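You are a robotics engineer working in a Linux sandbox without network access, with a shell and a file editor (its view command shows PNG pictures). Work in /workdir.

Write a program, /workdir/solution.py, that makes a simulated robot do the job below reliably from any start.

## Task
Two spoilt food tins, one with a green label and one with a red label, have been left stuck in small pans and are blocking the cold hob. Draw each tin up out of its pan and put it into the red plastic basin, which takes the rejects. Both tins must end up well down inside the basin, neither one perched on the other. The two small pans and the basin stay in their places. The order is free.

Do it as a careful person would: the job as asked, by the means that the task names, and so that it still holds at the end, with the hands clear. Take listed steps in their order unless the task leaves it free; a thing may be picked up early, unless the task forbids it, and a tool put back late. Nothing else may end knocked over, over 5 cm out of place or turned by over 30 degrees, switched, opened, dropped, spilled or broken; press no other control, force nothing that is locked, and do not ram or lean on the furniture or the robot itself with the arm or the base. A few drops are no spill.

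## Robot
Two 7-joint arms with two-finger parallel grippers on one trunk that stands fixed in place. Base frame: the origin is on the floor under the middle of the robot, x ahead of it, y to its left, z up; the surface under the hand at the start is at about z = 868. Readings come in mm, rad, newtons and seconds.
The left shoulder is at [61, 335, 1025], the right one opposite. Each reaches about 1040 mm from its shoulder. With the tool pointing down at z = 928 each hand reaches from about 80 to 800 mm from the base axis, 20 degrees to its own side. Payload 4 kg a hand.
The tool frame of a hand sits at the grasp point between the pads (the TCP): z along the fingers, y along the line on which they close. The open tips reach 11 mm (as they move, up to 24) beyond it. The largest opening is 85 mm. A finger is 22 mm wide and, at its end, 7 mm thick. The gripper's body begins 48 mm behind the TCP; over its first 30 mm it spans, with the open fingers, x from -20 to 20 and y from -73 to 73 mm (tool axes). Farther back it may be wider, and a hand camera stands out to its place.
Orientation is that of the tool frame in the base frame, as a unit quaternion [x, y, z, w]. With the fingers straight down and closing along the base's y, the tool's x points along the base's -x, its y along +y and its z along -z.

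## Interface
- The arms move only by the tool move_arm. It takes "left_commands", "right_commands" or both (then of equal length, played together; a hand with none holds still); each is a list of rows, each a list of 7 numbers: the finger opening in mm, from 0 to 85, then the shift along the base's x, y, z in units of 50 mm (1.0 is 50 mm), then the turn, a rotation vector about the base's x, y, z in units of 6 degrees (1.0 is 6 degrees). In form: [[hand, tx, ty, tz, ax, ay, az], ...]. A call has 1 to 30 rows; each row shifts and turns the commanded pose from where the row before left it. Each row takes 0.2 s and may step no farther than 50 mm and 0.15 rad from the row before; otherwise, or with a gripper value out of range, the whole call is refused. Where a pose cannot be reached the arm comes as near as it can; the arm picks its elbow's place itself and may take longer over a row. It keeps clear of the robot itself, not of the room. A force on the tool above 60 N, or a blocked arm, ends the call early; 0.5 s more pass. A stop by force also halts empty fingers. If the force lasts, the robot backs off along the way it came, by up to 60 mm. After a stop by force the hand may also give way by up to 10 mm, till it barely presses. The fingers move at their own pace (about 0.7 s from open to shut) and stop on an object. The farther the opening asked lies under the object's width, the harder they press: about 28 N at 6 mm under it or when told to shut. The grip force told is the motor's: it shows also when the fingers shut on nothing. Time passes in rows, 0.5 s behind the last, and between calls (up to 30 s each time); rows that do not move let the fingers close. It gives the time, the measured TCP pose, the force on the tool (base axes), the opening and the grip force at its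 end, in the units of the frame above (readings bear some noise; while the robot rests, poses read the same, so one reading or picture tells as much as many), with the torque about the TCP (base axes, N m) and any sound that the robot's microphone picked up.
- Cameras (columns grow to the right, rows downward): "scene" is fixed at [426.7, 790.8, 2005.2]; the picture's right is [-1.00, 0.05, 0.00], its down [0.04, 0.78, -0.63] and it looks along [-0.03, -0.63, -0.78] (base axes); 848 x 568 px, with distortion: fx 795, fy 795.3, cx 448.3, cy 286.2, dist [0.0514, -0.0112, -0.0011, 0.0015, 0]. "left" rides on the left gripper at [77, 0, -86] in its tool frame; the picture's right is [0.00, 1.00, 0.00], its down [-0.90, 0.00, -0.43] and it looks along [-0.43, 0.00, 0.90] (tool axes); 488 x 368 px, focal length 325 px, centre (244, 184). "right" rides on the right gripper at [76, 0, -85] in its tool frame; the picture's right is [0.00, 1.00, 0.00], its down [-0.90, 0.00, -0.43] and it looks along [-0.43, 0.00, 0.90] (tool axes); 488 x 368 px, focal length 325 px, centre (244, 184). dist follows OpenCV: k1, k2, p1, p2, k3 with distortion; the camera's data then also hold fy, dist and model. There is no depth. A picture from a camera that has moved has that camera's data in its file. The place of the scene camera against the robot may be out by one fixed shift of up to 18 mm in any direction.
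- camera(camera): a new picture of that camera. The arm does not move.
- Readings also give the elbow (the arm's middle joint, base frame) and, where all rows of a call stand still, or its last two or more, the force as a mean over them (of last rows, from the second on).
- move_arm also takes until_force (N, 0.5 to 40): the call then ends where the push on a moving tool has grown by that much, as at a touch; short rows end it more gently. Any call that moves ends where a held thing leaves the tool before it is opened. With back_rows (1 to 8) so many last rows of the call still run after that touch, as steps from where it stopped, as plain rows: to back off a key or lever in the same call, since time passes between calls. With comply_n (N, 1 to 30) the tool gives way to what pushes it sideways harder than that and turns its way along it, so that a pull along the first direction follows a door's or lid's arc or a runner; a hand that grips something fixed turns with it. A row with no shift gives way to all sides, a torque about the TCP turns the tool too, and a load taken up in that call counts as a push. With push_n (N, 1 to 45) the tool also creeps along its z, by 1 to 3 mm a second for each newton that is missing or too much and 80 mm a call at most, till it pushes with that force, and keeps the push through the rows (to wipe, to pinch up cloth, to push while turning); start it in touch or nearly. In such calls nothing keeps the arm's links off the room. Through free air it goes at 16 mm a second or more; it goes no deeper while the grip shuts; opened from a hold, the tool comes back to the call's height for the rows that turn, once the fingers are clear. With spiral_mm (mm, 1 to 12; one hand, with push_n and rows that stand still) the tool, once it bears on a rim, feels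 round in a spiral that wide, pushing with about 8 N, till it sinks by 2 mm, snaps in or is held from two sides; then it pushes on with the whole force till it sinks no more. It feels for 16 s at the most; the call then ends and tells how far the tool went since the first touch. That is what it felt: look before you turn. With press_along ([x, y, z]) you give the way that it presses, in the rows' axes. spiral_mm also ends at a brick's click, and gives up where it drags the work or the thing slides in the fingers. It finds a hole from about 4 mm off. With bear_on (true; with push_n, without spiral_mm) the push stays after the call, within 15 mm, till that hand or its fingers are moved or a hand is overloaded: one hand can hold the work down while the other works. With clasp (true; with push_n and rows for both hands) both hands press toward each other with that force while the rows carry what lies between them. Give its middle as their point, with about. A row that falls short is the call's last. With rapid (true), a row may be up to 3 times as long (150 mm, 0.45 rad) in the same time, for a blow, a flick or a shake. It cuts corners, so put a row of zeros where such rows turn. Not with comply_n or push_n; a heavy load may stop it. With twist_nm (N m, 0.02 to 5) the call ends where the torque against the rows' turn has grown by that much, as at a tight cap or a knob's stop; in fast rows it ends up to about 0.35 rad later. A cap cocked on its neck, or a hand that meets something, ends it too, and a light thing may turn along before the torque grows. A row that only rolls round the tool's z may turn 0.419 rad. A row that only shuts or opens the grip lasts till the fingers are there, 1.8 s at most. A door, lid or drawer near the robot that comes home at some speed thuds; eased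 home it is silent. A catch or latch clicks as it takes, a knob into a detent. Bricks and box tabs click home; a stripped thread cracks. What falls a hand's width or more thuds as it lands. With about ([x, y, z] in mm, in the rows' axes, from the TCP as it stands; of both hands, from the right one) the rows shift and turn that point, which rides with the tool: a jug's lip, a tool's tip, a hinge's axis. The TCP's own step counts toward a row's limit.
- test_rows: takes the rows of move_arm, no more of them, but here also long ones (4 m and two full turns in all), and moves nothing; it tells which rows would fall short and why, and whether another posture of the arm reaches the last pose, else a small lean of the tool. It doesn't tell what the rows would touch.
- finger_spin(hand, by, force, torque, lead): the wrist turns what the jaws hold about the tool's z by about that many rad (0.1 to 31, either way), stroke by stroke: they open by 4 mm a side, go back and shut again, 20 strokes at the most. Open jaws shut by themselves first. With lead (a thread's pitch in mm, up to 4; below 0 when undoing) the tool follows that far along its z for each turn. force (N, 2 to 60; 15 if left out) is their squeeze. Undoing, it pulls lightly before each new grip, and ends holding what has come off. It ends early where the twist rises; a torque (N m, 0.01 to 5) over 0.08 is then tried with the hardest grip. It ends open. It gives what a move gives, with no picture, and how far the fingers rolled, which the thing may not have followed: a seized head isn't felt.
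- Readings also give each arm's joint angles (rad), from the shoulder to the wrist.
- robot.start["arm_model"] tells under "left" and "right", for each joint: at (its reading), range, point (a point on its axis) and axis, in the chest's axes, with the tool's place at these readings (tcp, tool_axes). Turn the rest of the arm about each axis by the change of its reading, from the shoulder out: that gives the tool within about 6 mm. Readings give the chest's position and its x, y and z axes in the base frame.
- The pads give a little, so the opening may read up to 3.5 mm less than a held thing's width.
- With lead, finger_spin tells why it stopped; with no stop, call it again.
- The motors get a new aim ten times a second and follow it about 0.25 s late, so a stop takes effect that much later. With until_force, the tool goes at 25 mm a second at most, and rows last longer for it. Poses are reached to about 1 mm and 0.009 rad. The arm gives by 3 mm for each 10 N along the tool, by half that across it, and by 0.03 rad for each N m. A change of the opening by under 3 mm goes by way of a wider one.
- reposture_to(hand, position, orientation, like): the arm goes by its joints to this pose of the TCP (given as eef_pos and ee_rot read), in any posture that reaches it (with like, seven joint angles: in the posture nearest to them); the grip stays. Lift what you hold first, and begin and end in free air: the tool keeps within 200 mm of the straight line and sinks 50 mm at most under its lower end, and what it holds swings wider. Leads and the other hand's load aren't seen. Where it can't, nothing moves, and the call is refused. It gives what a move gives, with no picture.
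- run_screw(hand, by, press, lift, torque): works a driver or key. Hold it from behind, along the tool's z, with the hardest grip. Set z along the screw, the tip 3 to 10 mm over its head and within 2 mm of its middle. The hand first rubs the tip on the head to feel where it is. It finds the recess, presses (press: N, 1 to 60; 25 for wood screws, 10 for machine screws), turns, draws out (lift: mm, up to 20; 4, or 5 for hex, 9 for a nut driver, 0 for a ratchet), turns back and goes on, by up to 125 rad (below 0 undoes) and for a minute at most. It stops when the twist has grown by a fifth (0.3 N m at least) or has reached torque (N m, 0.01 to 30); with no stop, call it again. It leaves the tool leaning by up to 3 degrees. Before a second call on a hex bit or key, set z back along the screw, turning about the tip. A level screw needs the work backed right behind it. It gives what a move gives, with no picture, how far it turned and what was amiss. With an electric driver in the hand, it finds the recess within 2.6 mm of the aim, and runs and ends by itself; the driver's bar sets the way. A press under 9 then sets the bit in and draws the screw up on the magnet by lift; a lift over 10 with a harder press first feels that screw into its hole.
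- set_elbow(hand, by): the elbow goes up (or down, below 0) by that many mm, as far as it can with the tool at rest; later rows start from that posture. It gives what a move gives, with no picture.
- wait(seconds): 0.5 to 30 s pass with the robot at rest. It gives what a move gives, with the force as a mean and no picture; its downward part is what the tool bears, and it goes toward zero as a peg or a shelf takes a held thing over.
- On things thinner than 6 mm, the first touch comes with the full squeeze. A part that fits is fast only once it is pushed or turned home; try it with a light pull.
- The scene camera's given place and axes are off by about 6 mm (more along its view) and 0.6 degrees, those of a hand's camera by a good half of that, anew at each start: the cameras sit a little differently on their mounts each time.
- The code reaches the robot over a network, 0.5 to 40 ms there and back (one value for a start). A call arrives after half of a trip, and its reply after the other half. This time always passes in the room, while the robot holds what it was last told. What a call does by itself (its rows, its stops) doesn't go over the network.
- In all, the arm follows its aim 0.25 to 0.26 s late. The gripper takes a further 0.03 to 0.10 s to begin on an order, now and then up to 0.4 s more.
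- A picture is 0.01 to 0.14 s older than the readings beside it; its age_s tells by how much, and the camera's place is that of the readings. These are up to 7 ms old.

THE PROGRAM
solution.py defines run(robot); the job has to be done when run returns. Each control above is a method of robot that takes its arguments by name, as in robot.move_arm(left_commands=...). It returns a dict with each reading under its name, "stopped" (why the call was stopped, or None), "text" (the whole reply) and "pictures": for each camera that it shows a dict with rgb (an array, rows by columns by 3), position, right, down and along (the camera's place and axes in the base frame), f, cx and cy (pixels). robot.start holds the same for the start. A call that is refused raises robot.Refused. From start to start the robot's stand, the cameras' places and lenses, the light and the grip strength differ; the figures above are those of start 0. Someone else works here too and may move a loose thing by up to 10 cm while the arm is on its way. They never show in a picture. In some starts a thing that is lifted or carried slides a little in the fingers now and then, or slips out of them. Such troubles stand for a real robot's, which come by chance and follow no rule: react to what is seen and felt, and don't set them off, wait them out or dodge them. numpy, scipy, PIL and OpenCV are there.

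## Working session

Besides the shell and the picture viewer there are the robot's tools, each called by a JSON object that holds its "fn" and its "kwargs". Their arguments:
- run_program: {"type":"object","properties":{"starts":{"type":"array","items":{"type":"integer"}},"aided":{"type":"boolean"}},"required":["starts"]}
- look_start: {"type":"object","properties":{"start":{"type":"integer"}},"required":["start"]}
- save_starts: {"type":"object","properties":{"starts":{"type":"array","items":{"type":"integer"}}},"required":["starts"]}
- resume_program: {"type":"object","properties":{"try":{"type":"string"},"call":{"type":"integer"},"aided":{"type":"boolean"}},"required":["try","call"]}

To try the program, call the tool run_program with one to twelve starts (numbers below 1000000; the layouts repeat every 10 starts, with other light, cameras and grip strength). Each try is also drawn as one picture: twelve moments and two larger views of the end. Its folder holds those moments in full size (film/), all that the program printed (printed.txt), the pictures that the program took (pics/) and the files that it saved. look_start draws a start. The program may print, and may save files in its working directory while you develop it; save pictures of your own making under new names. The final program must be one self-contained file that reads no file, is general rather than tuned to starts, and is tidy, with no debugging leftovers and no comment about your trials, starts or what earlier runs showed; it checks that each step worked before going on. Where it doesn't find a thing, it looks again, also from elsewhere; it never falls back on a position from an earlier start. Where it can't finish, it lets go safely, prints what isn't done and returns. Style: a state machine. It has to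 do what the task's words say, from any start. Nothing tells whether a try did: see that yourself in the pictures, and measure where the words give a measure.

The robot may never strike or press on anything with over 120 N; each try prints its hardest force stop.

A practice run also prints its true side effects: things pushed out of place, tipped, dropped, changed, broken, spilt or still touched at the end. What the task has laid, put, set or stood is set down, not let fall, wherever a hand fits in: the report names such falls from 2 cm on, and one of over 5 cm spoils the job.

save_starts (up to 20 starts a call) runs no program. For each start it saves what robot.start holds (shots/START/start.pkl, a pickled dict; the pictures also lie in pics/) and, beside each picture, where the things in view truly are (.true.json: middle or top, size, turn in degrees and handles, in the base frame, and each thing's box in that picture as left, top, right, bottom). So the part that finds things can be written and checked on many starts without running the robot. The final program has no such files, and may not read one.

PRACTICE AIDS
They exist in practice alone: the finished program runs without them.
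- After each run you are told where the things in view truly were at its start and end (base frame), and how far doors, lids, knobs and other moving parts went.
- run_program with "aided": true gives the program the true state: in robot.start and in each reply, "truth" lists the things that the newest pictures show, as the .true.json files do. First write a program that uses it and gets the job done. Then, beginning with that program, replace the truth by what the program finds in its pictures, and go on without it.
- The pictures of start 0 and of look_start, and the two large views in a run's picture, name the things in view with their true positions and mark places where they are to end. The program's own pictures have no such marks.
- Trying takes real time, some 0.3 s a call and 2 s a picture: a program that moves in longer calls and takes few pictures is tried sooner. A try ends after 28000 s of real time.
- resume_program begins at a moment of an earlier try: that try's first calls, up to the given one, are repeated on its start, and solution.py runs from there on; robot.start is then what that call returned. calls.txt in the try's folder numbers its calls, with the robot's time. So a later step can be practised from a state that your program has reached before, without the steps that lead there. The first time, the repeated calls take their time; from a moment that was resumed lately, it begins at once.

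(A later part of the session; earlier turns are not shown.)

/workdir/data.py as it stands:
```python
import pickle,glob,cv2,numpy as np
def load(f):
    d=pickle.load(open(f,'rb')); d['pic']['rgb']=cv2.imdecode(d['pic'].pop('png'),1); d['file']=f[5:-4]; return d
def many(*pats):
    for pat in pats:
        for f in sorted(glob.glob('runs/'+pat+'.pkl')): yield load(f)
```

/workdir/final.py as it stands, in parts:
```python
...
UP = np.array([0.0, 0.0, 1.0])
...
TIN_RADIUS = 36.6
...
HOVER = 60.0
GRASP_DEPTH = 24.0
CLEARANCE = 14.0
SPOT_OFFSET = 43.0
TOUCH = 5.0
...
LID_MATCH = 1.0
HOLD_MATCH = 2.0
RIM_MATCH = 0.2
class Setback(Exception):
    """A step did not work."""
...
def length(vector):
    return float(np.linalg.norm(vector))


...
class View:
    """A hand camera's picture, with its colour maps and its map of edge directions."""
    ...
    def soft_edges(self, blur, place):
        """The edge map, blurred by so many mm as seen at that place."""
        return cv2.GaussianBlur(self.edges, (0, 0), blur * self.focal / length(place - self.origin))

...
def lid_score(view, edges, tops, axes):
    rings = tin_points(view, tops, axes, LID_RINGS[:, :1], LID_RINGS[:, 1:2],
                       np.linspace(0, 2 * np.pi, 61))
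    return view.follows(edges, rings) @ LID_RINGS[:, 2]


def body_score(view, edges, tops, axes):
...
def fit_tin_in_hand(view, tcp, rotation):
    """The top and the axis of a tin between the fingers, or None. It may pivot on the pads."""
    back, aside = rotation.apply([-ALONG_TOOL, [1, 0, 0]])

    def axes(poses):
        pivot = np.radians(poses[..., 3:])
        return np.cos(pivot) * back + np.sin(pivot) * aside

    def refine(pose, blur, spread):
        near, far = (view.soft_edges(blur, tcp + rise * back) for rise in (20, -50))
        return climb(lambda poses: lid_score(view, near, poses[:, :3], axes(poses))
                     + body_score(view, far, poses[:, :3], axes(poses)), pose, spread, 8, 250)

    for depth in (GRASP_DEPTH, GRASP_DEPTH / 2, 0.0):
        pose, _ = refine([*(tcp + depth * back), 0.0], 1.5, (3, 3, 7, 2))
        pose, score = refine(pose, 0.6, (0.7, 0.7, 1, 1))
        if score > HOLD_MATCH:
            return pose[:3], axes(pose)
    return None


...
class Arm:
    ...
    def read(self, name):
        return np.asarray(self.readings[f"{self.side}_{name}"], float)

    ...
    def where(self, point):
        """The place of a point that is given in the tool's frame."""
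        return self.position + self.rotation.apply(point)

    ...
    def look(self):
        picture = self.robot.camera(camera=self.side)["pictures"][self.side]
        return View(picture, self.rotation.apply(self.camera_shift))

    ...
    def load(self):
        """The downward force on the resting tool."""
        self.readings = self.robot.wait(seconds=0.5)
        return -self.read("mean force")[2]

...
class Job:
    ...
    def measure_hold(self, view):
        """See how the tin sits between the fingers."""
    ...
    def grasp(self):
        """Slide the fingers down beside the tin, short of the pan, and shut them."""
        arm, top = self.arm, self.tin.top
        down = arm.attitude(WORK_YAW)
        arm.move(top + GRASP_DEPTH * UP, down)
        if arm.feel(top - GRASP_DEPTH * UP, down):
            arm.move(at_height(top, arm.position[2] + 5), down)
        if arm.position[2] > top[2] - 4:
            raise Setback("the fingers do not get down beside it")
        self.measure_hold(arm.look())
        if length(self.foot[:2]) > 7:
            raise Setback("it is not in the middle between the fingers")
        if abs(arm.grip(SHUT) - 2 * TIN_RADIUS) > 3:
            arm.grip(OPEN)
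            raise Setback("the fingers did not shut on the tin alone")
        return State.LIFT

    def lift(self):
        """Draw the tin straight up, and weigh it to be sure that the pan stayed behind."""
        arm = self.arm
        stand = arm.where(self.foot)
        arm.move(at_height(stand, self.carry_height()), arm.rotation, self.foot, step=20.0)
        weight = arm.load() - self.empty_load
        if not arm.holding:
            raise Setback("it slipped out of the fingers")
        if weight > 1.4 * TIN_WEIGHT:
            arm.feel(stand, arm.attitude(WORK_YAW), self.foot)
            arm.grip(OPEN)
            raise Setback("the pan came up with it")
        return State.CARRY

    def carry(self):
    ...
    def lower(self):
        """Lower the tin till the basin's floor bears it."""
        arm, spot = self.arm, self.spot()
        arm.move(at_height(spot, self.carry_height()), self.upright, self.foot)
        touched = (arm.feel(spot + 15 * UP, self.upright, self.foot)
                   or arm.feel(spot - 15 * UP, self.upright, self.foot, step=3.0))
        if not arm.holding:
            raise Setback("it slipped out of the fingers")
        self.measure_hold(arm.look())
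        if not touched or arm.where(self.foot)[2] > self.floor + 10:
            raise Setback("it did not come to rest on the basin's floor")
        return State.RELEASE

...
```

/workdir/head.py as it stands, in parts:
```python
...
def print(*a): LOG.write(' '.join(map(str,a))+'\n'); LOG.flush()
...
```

```bash
cd /workdir
cut -c1-200 runs/005_start21/log.txt; grep -h -E "CALIBRATE-|SETBACK" runs/005_start2[02]/log.txt | cut -c1-220
```

```text
        find_basin [ 567.1   17.1 1005.6] ['0.69']
   9.8 green left  SURVEY   ->CHOOSE    tcp[ 509.9   22.3 1130.7] w85.1 top[435.9 231.  990. ] basin[ 567.1   17.1 1005.6] foot[0. 0. 0.]  
   9.8 green left  CHOOSE   ->SEARCH    tcp[ 509.9   22.3 1130.7] w85.1 top[435.9 231.  990. ] basin[ 567.1   17.1 1005.6] foot[0. 0. 0.]  
        find_lids [array([ 475.7,  230.6, 1023.2])] ['1.74', '0.68', '0.56', '0.44']
  12.5 green left  SEARCH   ->CALIBRATE tcp[ 436.8  231.  1131.3] w85.1 top[ 475.7  230.6 1023.2] basin[ 567.1   17.1 1005.6] foot[0. 0. 0.]  
        find_lids [array([ 476.8,  230.6, 1022.2])] ['1.91', '0.69', '0.48', '0.60']
        find_lids [array([ 479.1,  232.4, 1023.4])] ['2.19', '0.57', '0.72', '0.38']
        find_lids [array([ 478.6,  232.1, 1023.1])] ['2.02', '0.82', '0.32', '0.49']
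  21.5 green left  CALIBRATE->AIM       tcp[ 475.7  225.7 1082. ] w85.1 top[ 476.8  232.8 1022.7] basin[ 567.1   17.1 1005.6] foot[0. 0. 0.] shift[-0.6  2.1  0.2] 
        find_lids [array([ 476.9,  233.1, 1023.1])] ['2.09', '0.56', '0.73', '0.30']
        load 0.19 grip 0.2
  25.4 green left  AIM      ->GRASP     tcp[ 476.5  231.8 1084.4] w85.1 top[ 476.9  233.1 1023.1] basin[ 567.1   17.1 1005.6] foot[0. 0. 0.]  
        fit_tin_in_hand (array([ 476.6,  234.3, 1021.8]), array([0., 0., 1.])) ['3.33']
  30.8 green left  GRASP    ->LIFT      tcp[ 477.   232.2 1000.5] w73.9 top[ 476.9  233.1 1023.1] basin[ 567.1   17.1 1005.6] foot[ 0.1 -0.  85.3]  
        stop [ 474.9  232.4 1124.9] [-0.4 -0.5 -0.1] ['stopped in row 7 (left hand): the held thing left the tool; the commanded pose is now the measured one']
  33.0 green left  LIFT     ->RECOVER   tcp[ 474.9  232.4 1124.9] w0.1 top[ 476.9  233.1 1023.1] basin[ 567.1   17.1 1005.6] foot[ 0.1 -0.  85.3]  SETBACK stopped in row 7 (left hand): the held thing 
        load 0.10 grip 29.1
  36.9 green left  RECOVER  ->CHOOSE    tcp[ 474.1  232.5 1129.3] w85.2 top[ 476.9  233.1 1023.1] basin[ 567.1   17.1 1005.6] foot[ 0.1 -0.  85.3]  
  36.9 green left  CHOOSE   ->SEARCH    tcp[ 474.1  232.5 1129.3] w85.2 top[ 476.9  233.1 1023.1] basin[ 567.1   17.1 1005.6] foot[ 0.1 -0.  85.3]  
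        find_lids [array([ 472.5,  234.5, 1022.8])] ['2.03', '0.60', '0.57', '0.57']
  39.4 green left  SEARCH   ->AIM       tcp[ 478.3  234.2 1129.9] w85.2 top[ 472.5  234.5 1022.8] basin[ 567.1   17.1 1005.6] foot[ 0.1 -0.  85.3]  
        find_lids [array([ 472.7,  234.5, 1023.3])] ['2.08', '0.50', '0.39', '0.76']
        load 0.08 grip 0.0
  45.6 green left  AIM      ->GRASP     tcp[ 472.   234.  1083.8] w85.2 top[ 472.7  234.5 1023.3] basin[ 567.1   17.1 1005.6] foot[ 0.1 -0.  85.3]  
        fit_tin_in_hand (array([ 472.4,  234.3, 1022.8]), array([ 0., -0.,  1.])) ['3.49']
  51.1 green left  GRASP    ->LIFT      tcp[ 472.   232.1 1005.4] w73.4 top[ 472.7  234.5 1023.3] basin[ 567.1   17.1 1005.6] foot[-2.3  1.  87.4]  
        load 4.52 grip 34.1
  54.1 green left  LIFT     ->CARRY     tcp[ 473.7  232.4 1123.9] w73.2 top[ 472.7  234.5 1023.3] basin[ 567.1   17.1 1005.6] foot[-2.3  1.  87.4]  
        fit_tin_in_hand (array([ 567.5,   59. , 1143.1]), array([0., 0., 1.])) ['3.81']
        find_basin [ 570.6   20.6 1004.3] ['0.30']
  56.2 green left  CARRY    ->LOWER     tcp[ 567.9   56.1 1127.5] w72.7 top[ 472.7  234.5 1023.3] basin[ 570.6   20.6 1004.3] foot[-1.2  0.4 92.4]  
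        stop [ 570.8   62.8 1007. ] [-0.2 -0.2 -2.8] ['stopped in row 9 (left hand): the force on the tool changed by as much as was asked; the commanded pose now li']
        fit_tin_in_hand (array([ 570.2,   65.9, 1022.8]), array([-0.,  0.,  1.])) ['3.85']
  64.7 green left  LOWER    ->RELEASE   tcp[ 570.8   62.8 1007. ] w72.7 top[ 472.7  234.5 1023.3] basin[ 570.6   20.6 1004.3] foot[-1.5  0.5 92.2]  
  68.3 green left  RELEASE  ->INSPECT   tcp[ 571.1   64.9 1131.1] w85.3 top[ 570.3   64.6 1022.8] basin[ 570.6   20.6 1004.3] foot[-1.5  0.5 92.2]  
        find_basin [ 567.8   19.1 1005.5] ['0.70']
        find_lids [array([ 569. ,   64.1, 1023.5])] ['1.76', '0.61', '0.49', '0.73']
  70.9 green left  INSPECT  ->CHOOSE    tcp[ 522.4   20.2 1128.6] w85.3 top[ 569.    64.1 1023.5] basin[ 567.8   19.1 1005.5] foot[-1.5  0.5 92.2]  
  70.9 green left  CHOOSE   ->SEARCH    tcp[ 522.4   20.2 1128.6] w85.3 top[ 445.9 -224.   990. ] basin[ 567.8   19.1 1005.5] foot[-1.5  0.5 92.2]  
        find_lids [array([ 476.4, -231.9, 1029.6])] ['1.51', '0.74', '0.59', '0.43']
  78.3 red   right SEARCH   ->CALIBRATE tcp[ 446.5 -222.3 1131.1] w85.3 top[ 476.4 -231.9 1029.6] basin[ 567.8   19.1 1005.5] foot[-1.5  0.5 92.2]  
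        find_lids [array([ 477.2, -232.3, 1029.8])] ['1.83', '0.65', '0.47', '0.51']
        find_lids [array([ 480.4, -236.7, 1029. ])] ['2.09', '0.70', '0.42', '0.49']
        find_lids [array([ 480.6, -233.2, 1028.8])] ['1.89', '0.75', '0.47', '0.54']
  87.2 red   right CALIBRATE->AIM       tcp[ 477.8 -228.3 1089. ] w85.3 top[ 477.9 -235.1 1022.6] basin[ 567.8   19.1 1005.5] foot[-1.5  0.5 92.2] shift[-1.4 -2.6  6.7] 
        find_lids [array([ 478.1, -236.2, 1021.8])] ['1.98', '0.73', '0.35', '0.40']
        load -0.15 grip 0.1
  91.3 red   right AIM      ->GRASP     tcp[ 478.6 -234.3 1081.7] w85.3 top[ 478.1 -236.2 1021.8] basin[ 567.8   19.1 1005.5] foot[-1.5  0.5 92.2]  
        fit_tin_in_hand (array([ 477.9, -237.3, 1020.6]), array([ 0., -0.,  1.])) ['2.87']
  96.9 red   right GRASP    ->LIFT      tcp[ 477.  -235.8  998.2] w73.8 top[ 478.1 -236.2 1021.8] basin[ 567.8   19.1 1005.5] foot[ 1.3  1.3 84.6]  
        load 4.34 grip 35.0
  99.8 red   right LIFT     ->CARRY     tcp[ 473.9 -235.6 1126.1] w73.8 top[ 478.1 -236.2 1021.8] basin[ 567.8   19.1 1005.5] foot[ 1.3  1.3 84.6]  
        fit_tin_in_hand (array([ 566.2,  -25.5, 1147. ]), array([ 0., -0.,  1.])) ['2.73']
        find_basin [ 569.8   19.8 1004.3] ['0.30']
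        find_lids [array([ 570.1,   64.2, 1021.4])] ['1.29', '0.58', '0.49', '0.36']
 102.0 red   right CARRY    ->LOWER     tcp[ 566.4  -23.8 1124.7] w73.8 top[ 478.1 -236.2 1021.8] basin[ 569.8   19.8 1004.3] foot[-0.  -0.2 85.7]  
        stop [571.3 -23.3 998.4] [ 0.1 -0.1 -3.1] ['stopped in row 10 (right hand): the force on the tool changed by as much as was asked; the commanded pose now ']
        fit_tin_in_hand (array([ 571. ,  -25.6, 1020. ]), array([ 0., -0.,  1.])) ['2.04']
 112.1 red   right LOWER    ->RELEASE   tcp[571.3 -23.3 998.4] w73.8 top[ 478.1 -236.2 1021.8] basin[ 569.8   19.8 1004.3] foot[-2.2 -0.3 86.3]  
 115.7 red   right RELEASE  ->INSPECT   tcp[ 572.8  -25.2 1132.3] w85.1 top[ 571.   -25.2 1020.1] basin[ 569.8   19.8 1004.3] foot[-2.2 -0.3 86.3]  
        find_basin [ 568.    20.9 1005.2] ['0.70']
        find_lids [array([ 568.8,   65.3, 1023.3]), array([ 568.8,  -21.3, 1025.2])] ['1.76', '1.36', '0.46', '0.60']
 118.2 red   right INSPECT  ->CHOOSE    tcp[ 517.    22.5 1127.8] w85.1 top[ 568.8  -21.3 1025.2] basin[ 568.    20.9 1005.2] foot[-2.2 -0.3 86.3]  
 118.2 red   right CHOOSE   ->FINISH    tcp[ 517.    22.5 1127.8] w85.1 top[ 568.8  -21.3 1025.2] basin[ 568.    20.9 1005.2] foot[-2.2 -0.3 86.3]  
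 124.0 red   right FINISH   ->DONE      tcp[ 317.5 -333.4 1131.1] w85.1 top[ 568.8  -21.3 1025.2] basin[ 568.    20.9 1005.2] foot[-2.2 -0.3 86.3]  
  19.6 green left  CALIBRATE->AIM       tcp[ 426.7  277.7 1087.9] w85.1 top[ 427.9  282.7 1023.6] basin[ 517.5   69.  1010.9] foot[0. 0. 0.] shift[-1.4 -0.6  4.7] 
  64.3 red   right CALIBRATE->AIM       tcp[ 421.9 -178.9 1092.2] w85.4 top[ 428.5 -185.4 1022.6] basin[ 519.7   68.8 1006.4] foot[ 0.2 -0.5 85.4] shift[-5.8  0.7  8.3] 
  20.3 green left  CALIBRATE->AIM       tcp[ 428.2  227.3 1084.3] w85.3 top[ 427.2  232.9 1022.2] basin[ 521.1   20.8 1007.8] foot[0. 0. 0.] shift[2.2 0.2 0.7] 
  65.6 red   right CALIBRATE->AIM       tcp[ 419.6 -228.4 1091.6] w85.1 top[ 427.9 -235.1 1021.9] basin[ 519.5   21.1 1006.5] foot[ 0.5 -0.1 93.1] shift[-6.4 -0.   8.9] 
```

View /workdir/runs/005_start21/film.png

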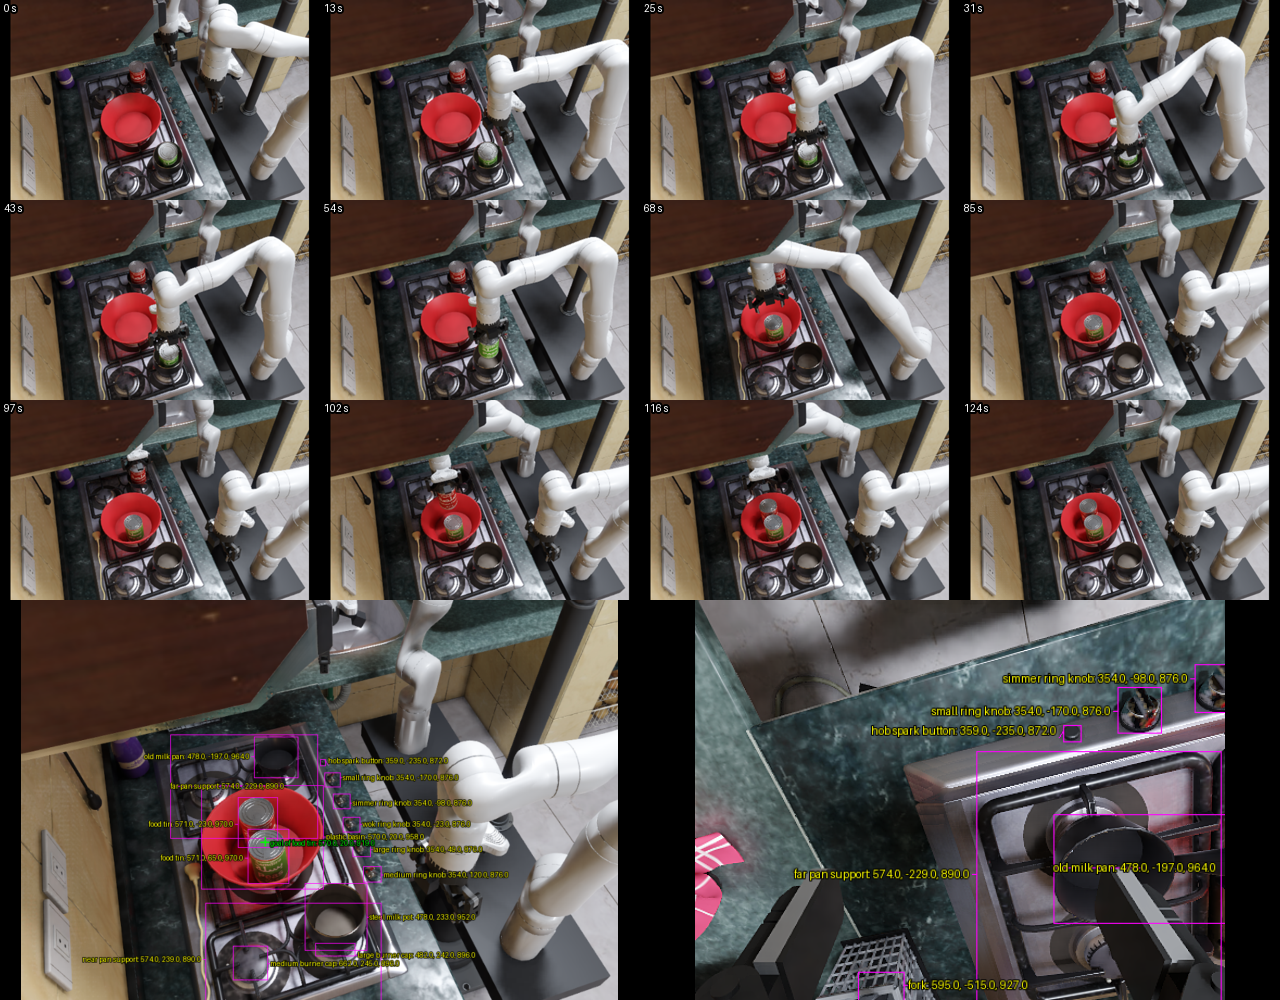

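```bash
cd /workdir && cat > t9.py <<'E'
from data import *
import final as F
from final import *
import pickle,sys
cv2.setNumThreads(1)
np.set_printoptions(precision=1,suppress=True,linewidth=200)
err=pickle.load(open('err.pkl','rb'))
def cv(d):
    R=Rotation.from_quat(d['read'][d['cam']+'_ee_rot'])
    return View(d['pic'],R.apply(err[d['file'].split('/')[0],d['cam']])),R
if __name__=='__main__':
  F.HOLD_MATCH=-1
  for tag in sys.argv[1:]:
    S=[];E=[]
    for d in many(f'004*/*_{tag}'):
        v,R=cv(d);tcp=np.array(d['read'][d['cam']+'_eef_pos'])
        top,ax=fit_tin_in_hand(v,tcp,R)
        e=v.soft_edges(.6,top);e2=v.soft_edges(.6,top-70*UP)
        S.append((lid_score(v,e,top[None],ax[None])[0],body_score(v,e2,top[None],ax[None])[0]))
        E.append(R.inv().apply(top-108*ax-np.array(d['T'][d['cam']]['centre'])+54*UP))
    S=np.array(S);print(tag,'lid',np.sort(S[:,0]),'sum',np.sort(S.sum(1)),'foot err',np.mean(E,0),np.abs(E).max(0))
E
(OMP_NUM_THREADS=1 python3 t9.py left_grip left_over left_down left_placed left_check left_survey > o1.txt & OMP_NUM_THREADS=1 python3 t9.py right_grip right_over right_down right_placed right_check right_survey >o2.txt; wait); cat o1.txt o2.txt
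```

```text
left_grip lid [1.3 1.4 1.5 1.5 1.6 1.6 1.7 1.7 1.8 1.9 1.9] sum [3.1 3.3 3.3 3.3 3.4 3.4 3.5 3.5 3.6 3.6 3.9] foot err [-0.1 -0.2  0.2] [1.1 0.9 0.6]
left_over lid [1.4 1.5 1.6 1.7 1.8 1.8 1.8 1.9 2.  2.1] sum [3.3 3.5 3.5 3.6 3.6 3.7 3.8 3.8 3.8 4. ] foot err [1.3 0.2 0.7] [2.1 0.8 1. ]
left_down lid [1.5 1.6 1.6 1.7 1.8 1.8 1.9 1.9 2.  2.1] sum [3.3 3.5 3.5 3.6 3.6 3.7 3.7 3.7 3.8 3.9] foot err [ 1.3 -0.   0.6] [2.7 0.4 1.2]
left_placed lid [0.1 0.2 0.2 0.2 0.2 0.2 0.3 0.3 2.5 2.5] sum [0.8 0.8 0.9 1.  1.  2.5 2.5 2.6 4.4 4.7] foot err [ -4.2  -0.7 -72.7] [ 24.4   1.9 114.5]
left_check lid [0.1 0.2 0.2 0.2 0.2 0.2 0.2 0.3 0.3 0.4] sum [0.6 0.6 0.8 0.8 0.9 0.9 0.9 1.2 1.6 2.1] foot err [  41.9    7.1 -109.6] [ 67.   22.  137.9]
left_survey lid [-0.   0.   0.1  0.1  0.2  0.3  0.3  0.3  0.4  0.4] sum [1.  1.  1.1 1.1 1.1 1.3 1.3 1.4 1.6 2.7] foot err [  80.   -21.6 -115.7] [105.7  43.1 144.7]
right_grip lid [0.8 0.8 0.9 1.  1.1 1.2 1.2 1.2 1.2 1.2 1.3 1.3] sum [2.8 2.8 2.8 2.8 2.9 3.  3.  3.2 3.2 3.2 3.2 3.3] foot err [0.8 0.  0.7] [1.3 1.  1.7]
right_over lid [0.9 1.  1.1 1.1 1.1 1.2 1.2 1.3 1.4 1.5] sum [2.6 2.7 2.8 2.8 2.8 2.9 2.9 3.  3.  3.1] foot err [ 0.1 -0.3  1.5] [2.1 1.4 2.6]
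right_down lid [0.9 1.  1.  1.  1.2 1.2 1.3 1.3 1.3 1.4] sum [1.5 1.6 1.7 2.  2.  2.2 2.5 2.5 2.5 2.6] foot err [-3.7 -0.3  1.5] [13.9  1.3  2.9]
right_placed lid [0.2 0.2 0.2 0.2 0.3 0.3 0.3 0.4 0.5 0.9] sum [1.  1.  1.1 1.1 1.1 1.2 1.2 1.3 1.3 3.3] foot err [ -0.9   0.7 -87.4] [ 18.6   1.4 108.7]
right_check lid [0.2 0.2 0.2 0.2 0.2 0.2 0.3 0.3 0.3 0.4] sum [0.6 0.7 0.8 0.8 0.8 0.9 1.4 1.6 1.7 2.6] foot err [  36.5   -7.5 -104. ] [ 59.6  19.9 137.8]
right_survey lid [0.1 0.2 0.2 0.2 0.2 0.3 0.3 0.4 0.4 0.4] sum [0.9 0.9 1.  1.  1.  1.1 1.1 1.2 1.2 2.2] foot err [  82.3    5.6 -114.5] [114.9  35.9 137.6]
```

```bash
cd /workdir && python3 - <<'E'
s=open('final.py').read()
def rep(a,b):
    global s
    assert s.count(a)==1,a
    s=s.replace(a,b)
rep("GRASP_DEPTH = 24.0","GRASP_DEPTH = 21.0")
rep("SPOT_OFFSET = 43.0","SPOT_OFFSET = 41.0")
rep("HOLD_MATCH = 2.0","HOLD_MATCH = 1.8")
rep("        if score > HOLD_MATCH:\n","        if score > HOLD_MATCH and length(pose[:3] - tcp) < TIN_RADIUS:\n")
rep("""        self.measure_hold(arm.look())
        if not touched or arm.where(self.foot)[2] > self.floor + 10:""","""        if not touched or arm.where(self.foot)[2] > self.floor + 10:""")
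rep("""            raise Setback("the pan came up with it")
""","""            raise Setback("the pan came up with it")
        self.measure_hold(arm.look())
""")
open('final.py','w').write(s)
E
cat final.py devwrap.py > solution.py
cat > rs.sh <<'E'
#!/bin/bash
# short summary of a run's logs
for d in $(ls -dv runs/$1_start*); do echo "== $d $(cat $d/printed.txt | head -3 | cut -c1-150)"; grep -E "SETBACK" $d/log.txt | sed -E 's/ top\[.*SETBACK//' | cut -c1-170; done
E
chmod +x rs.sh
```

```text
(no output)
```

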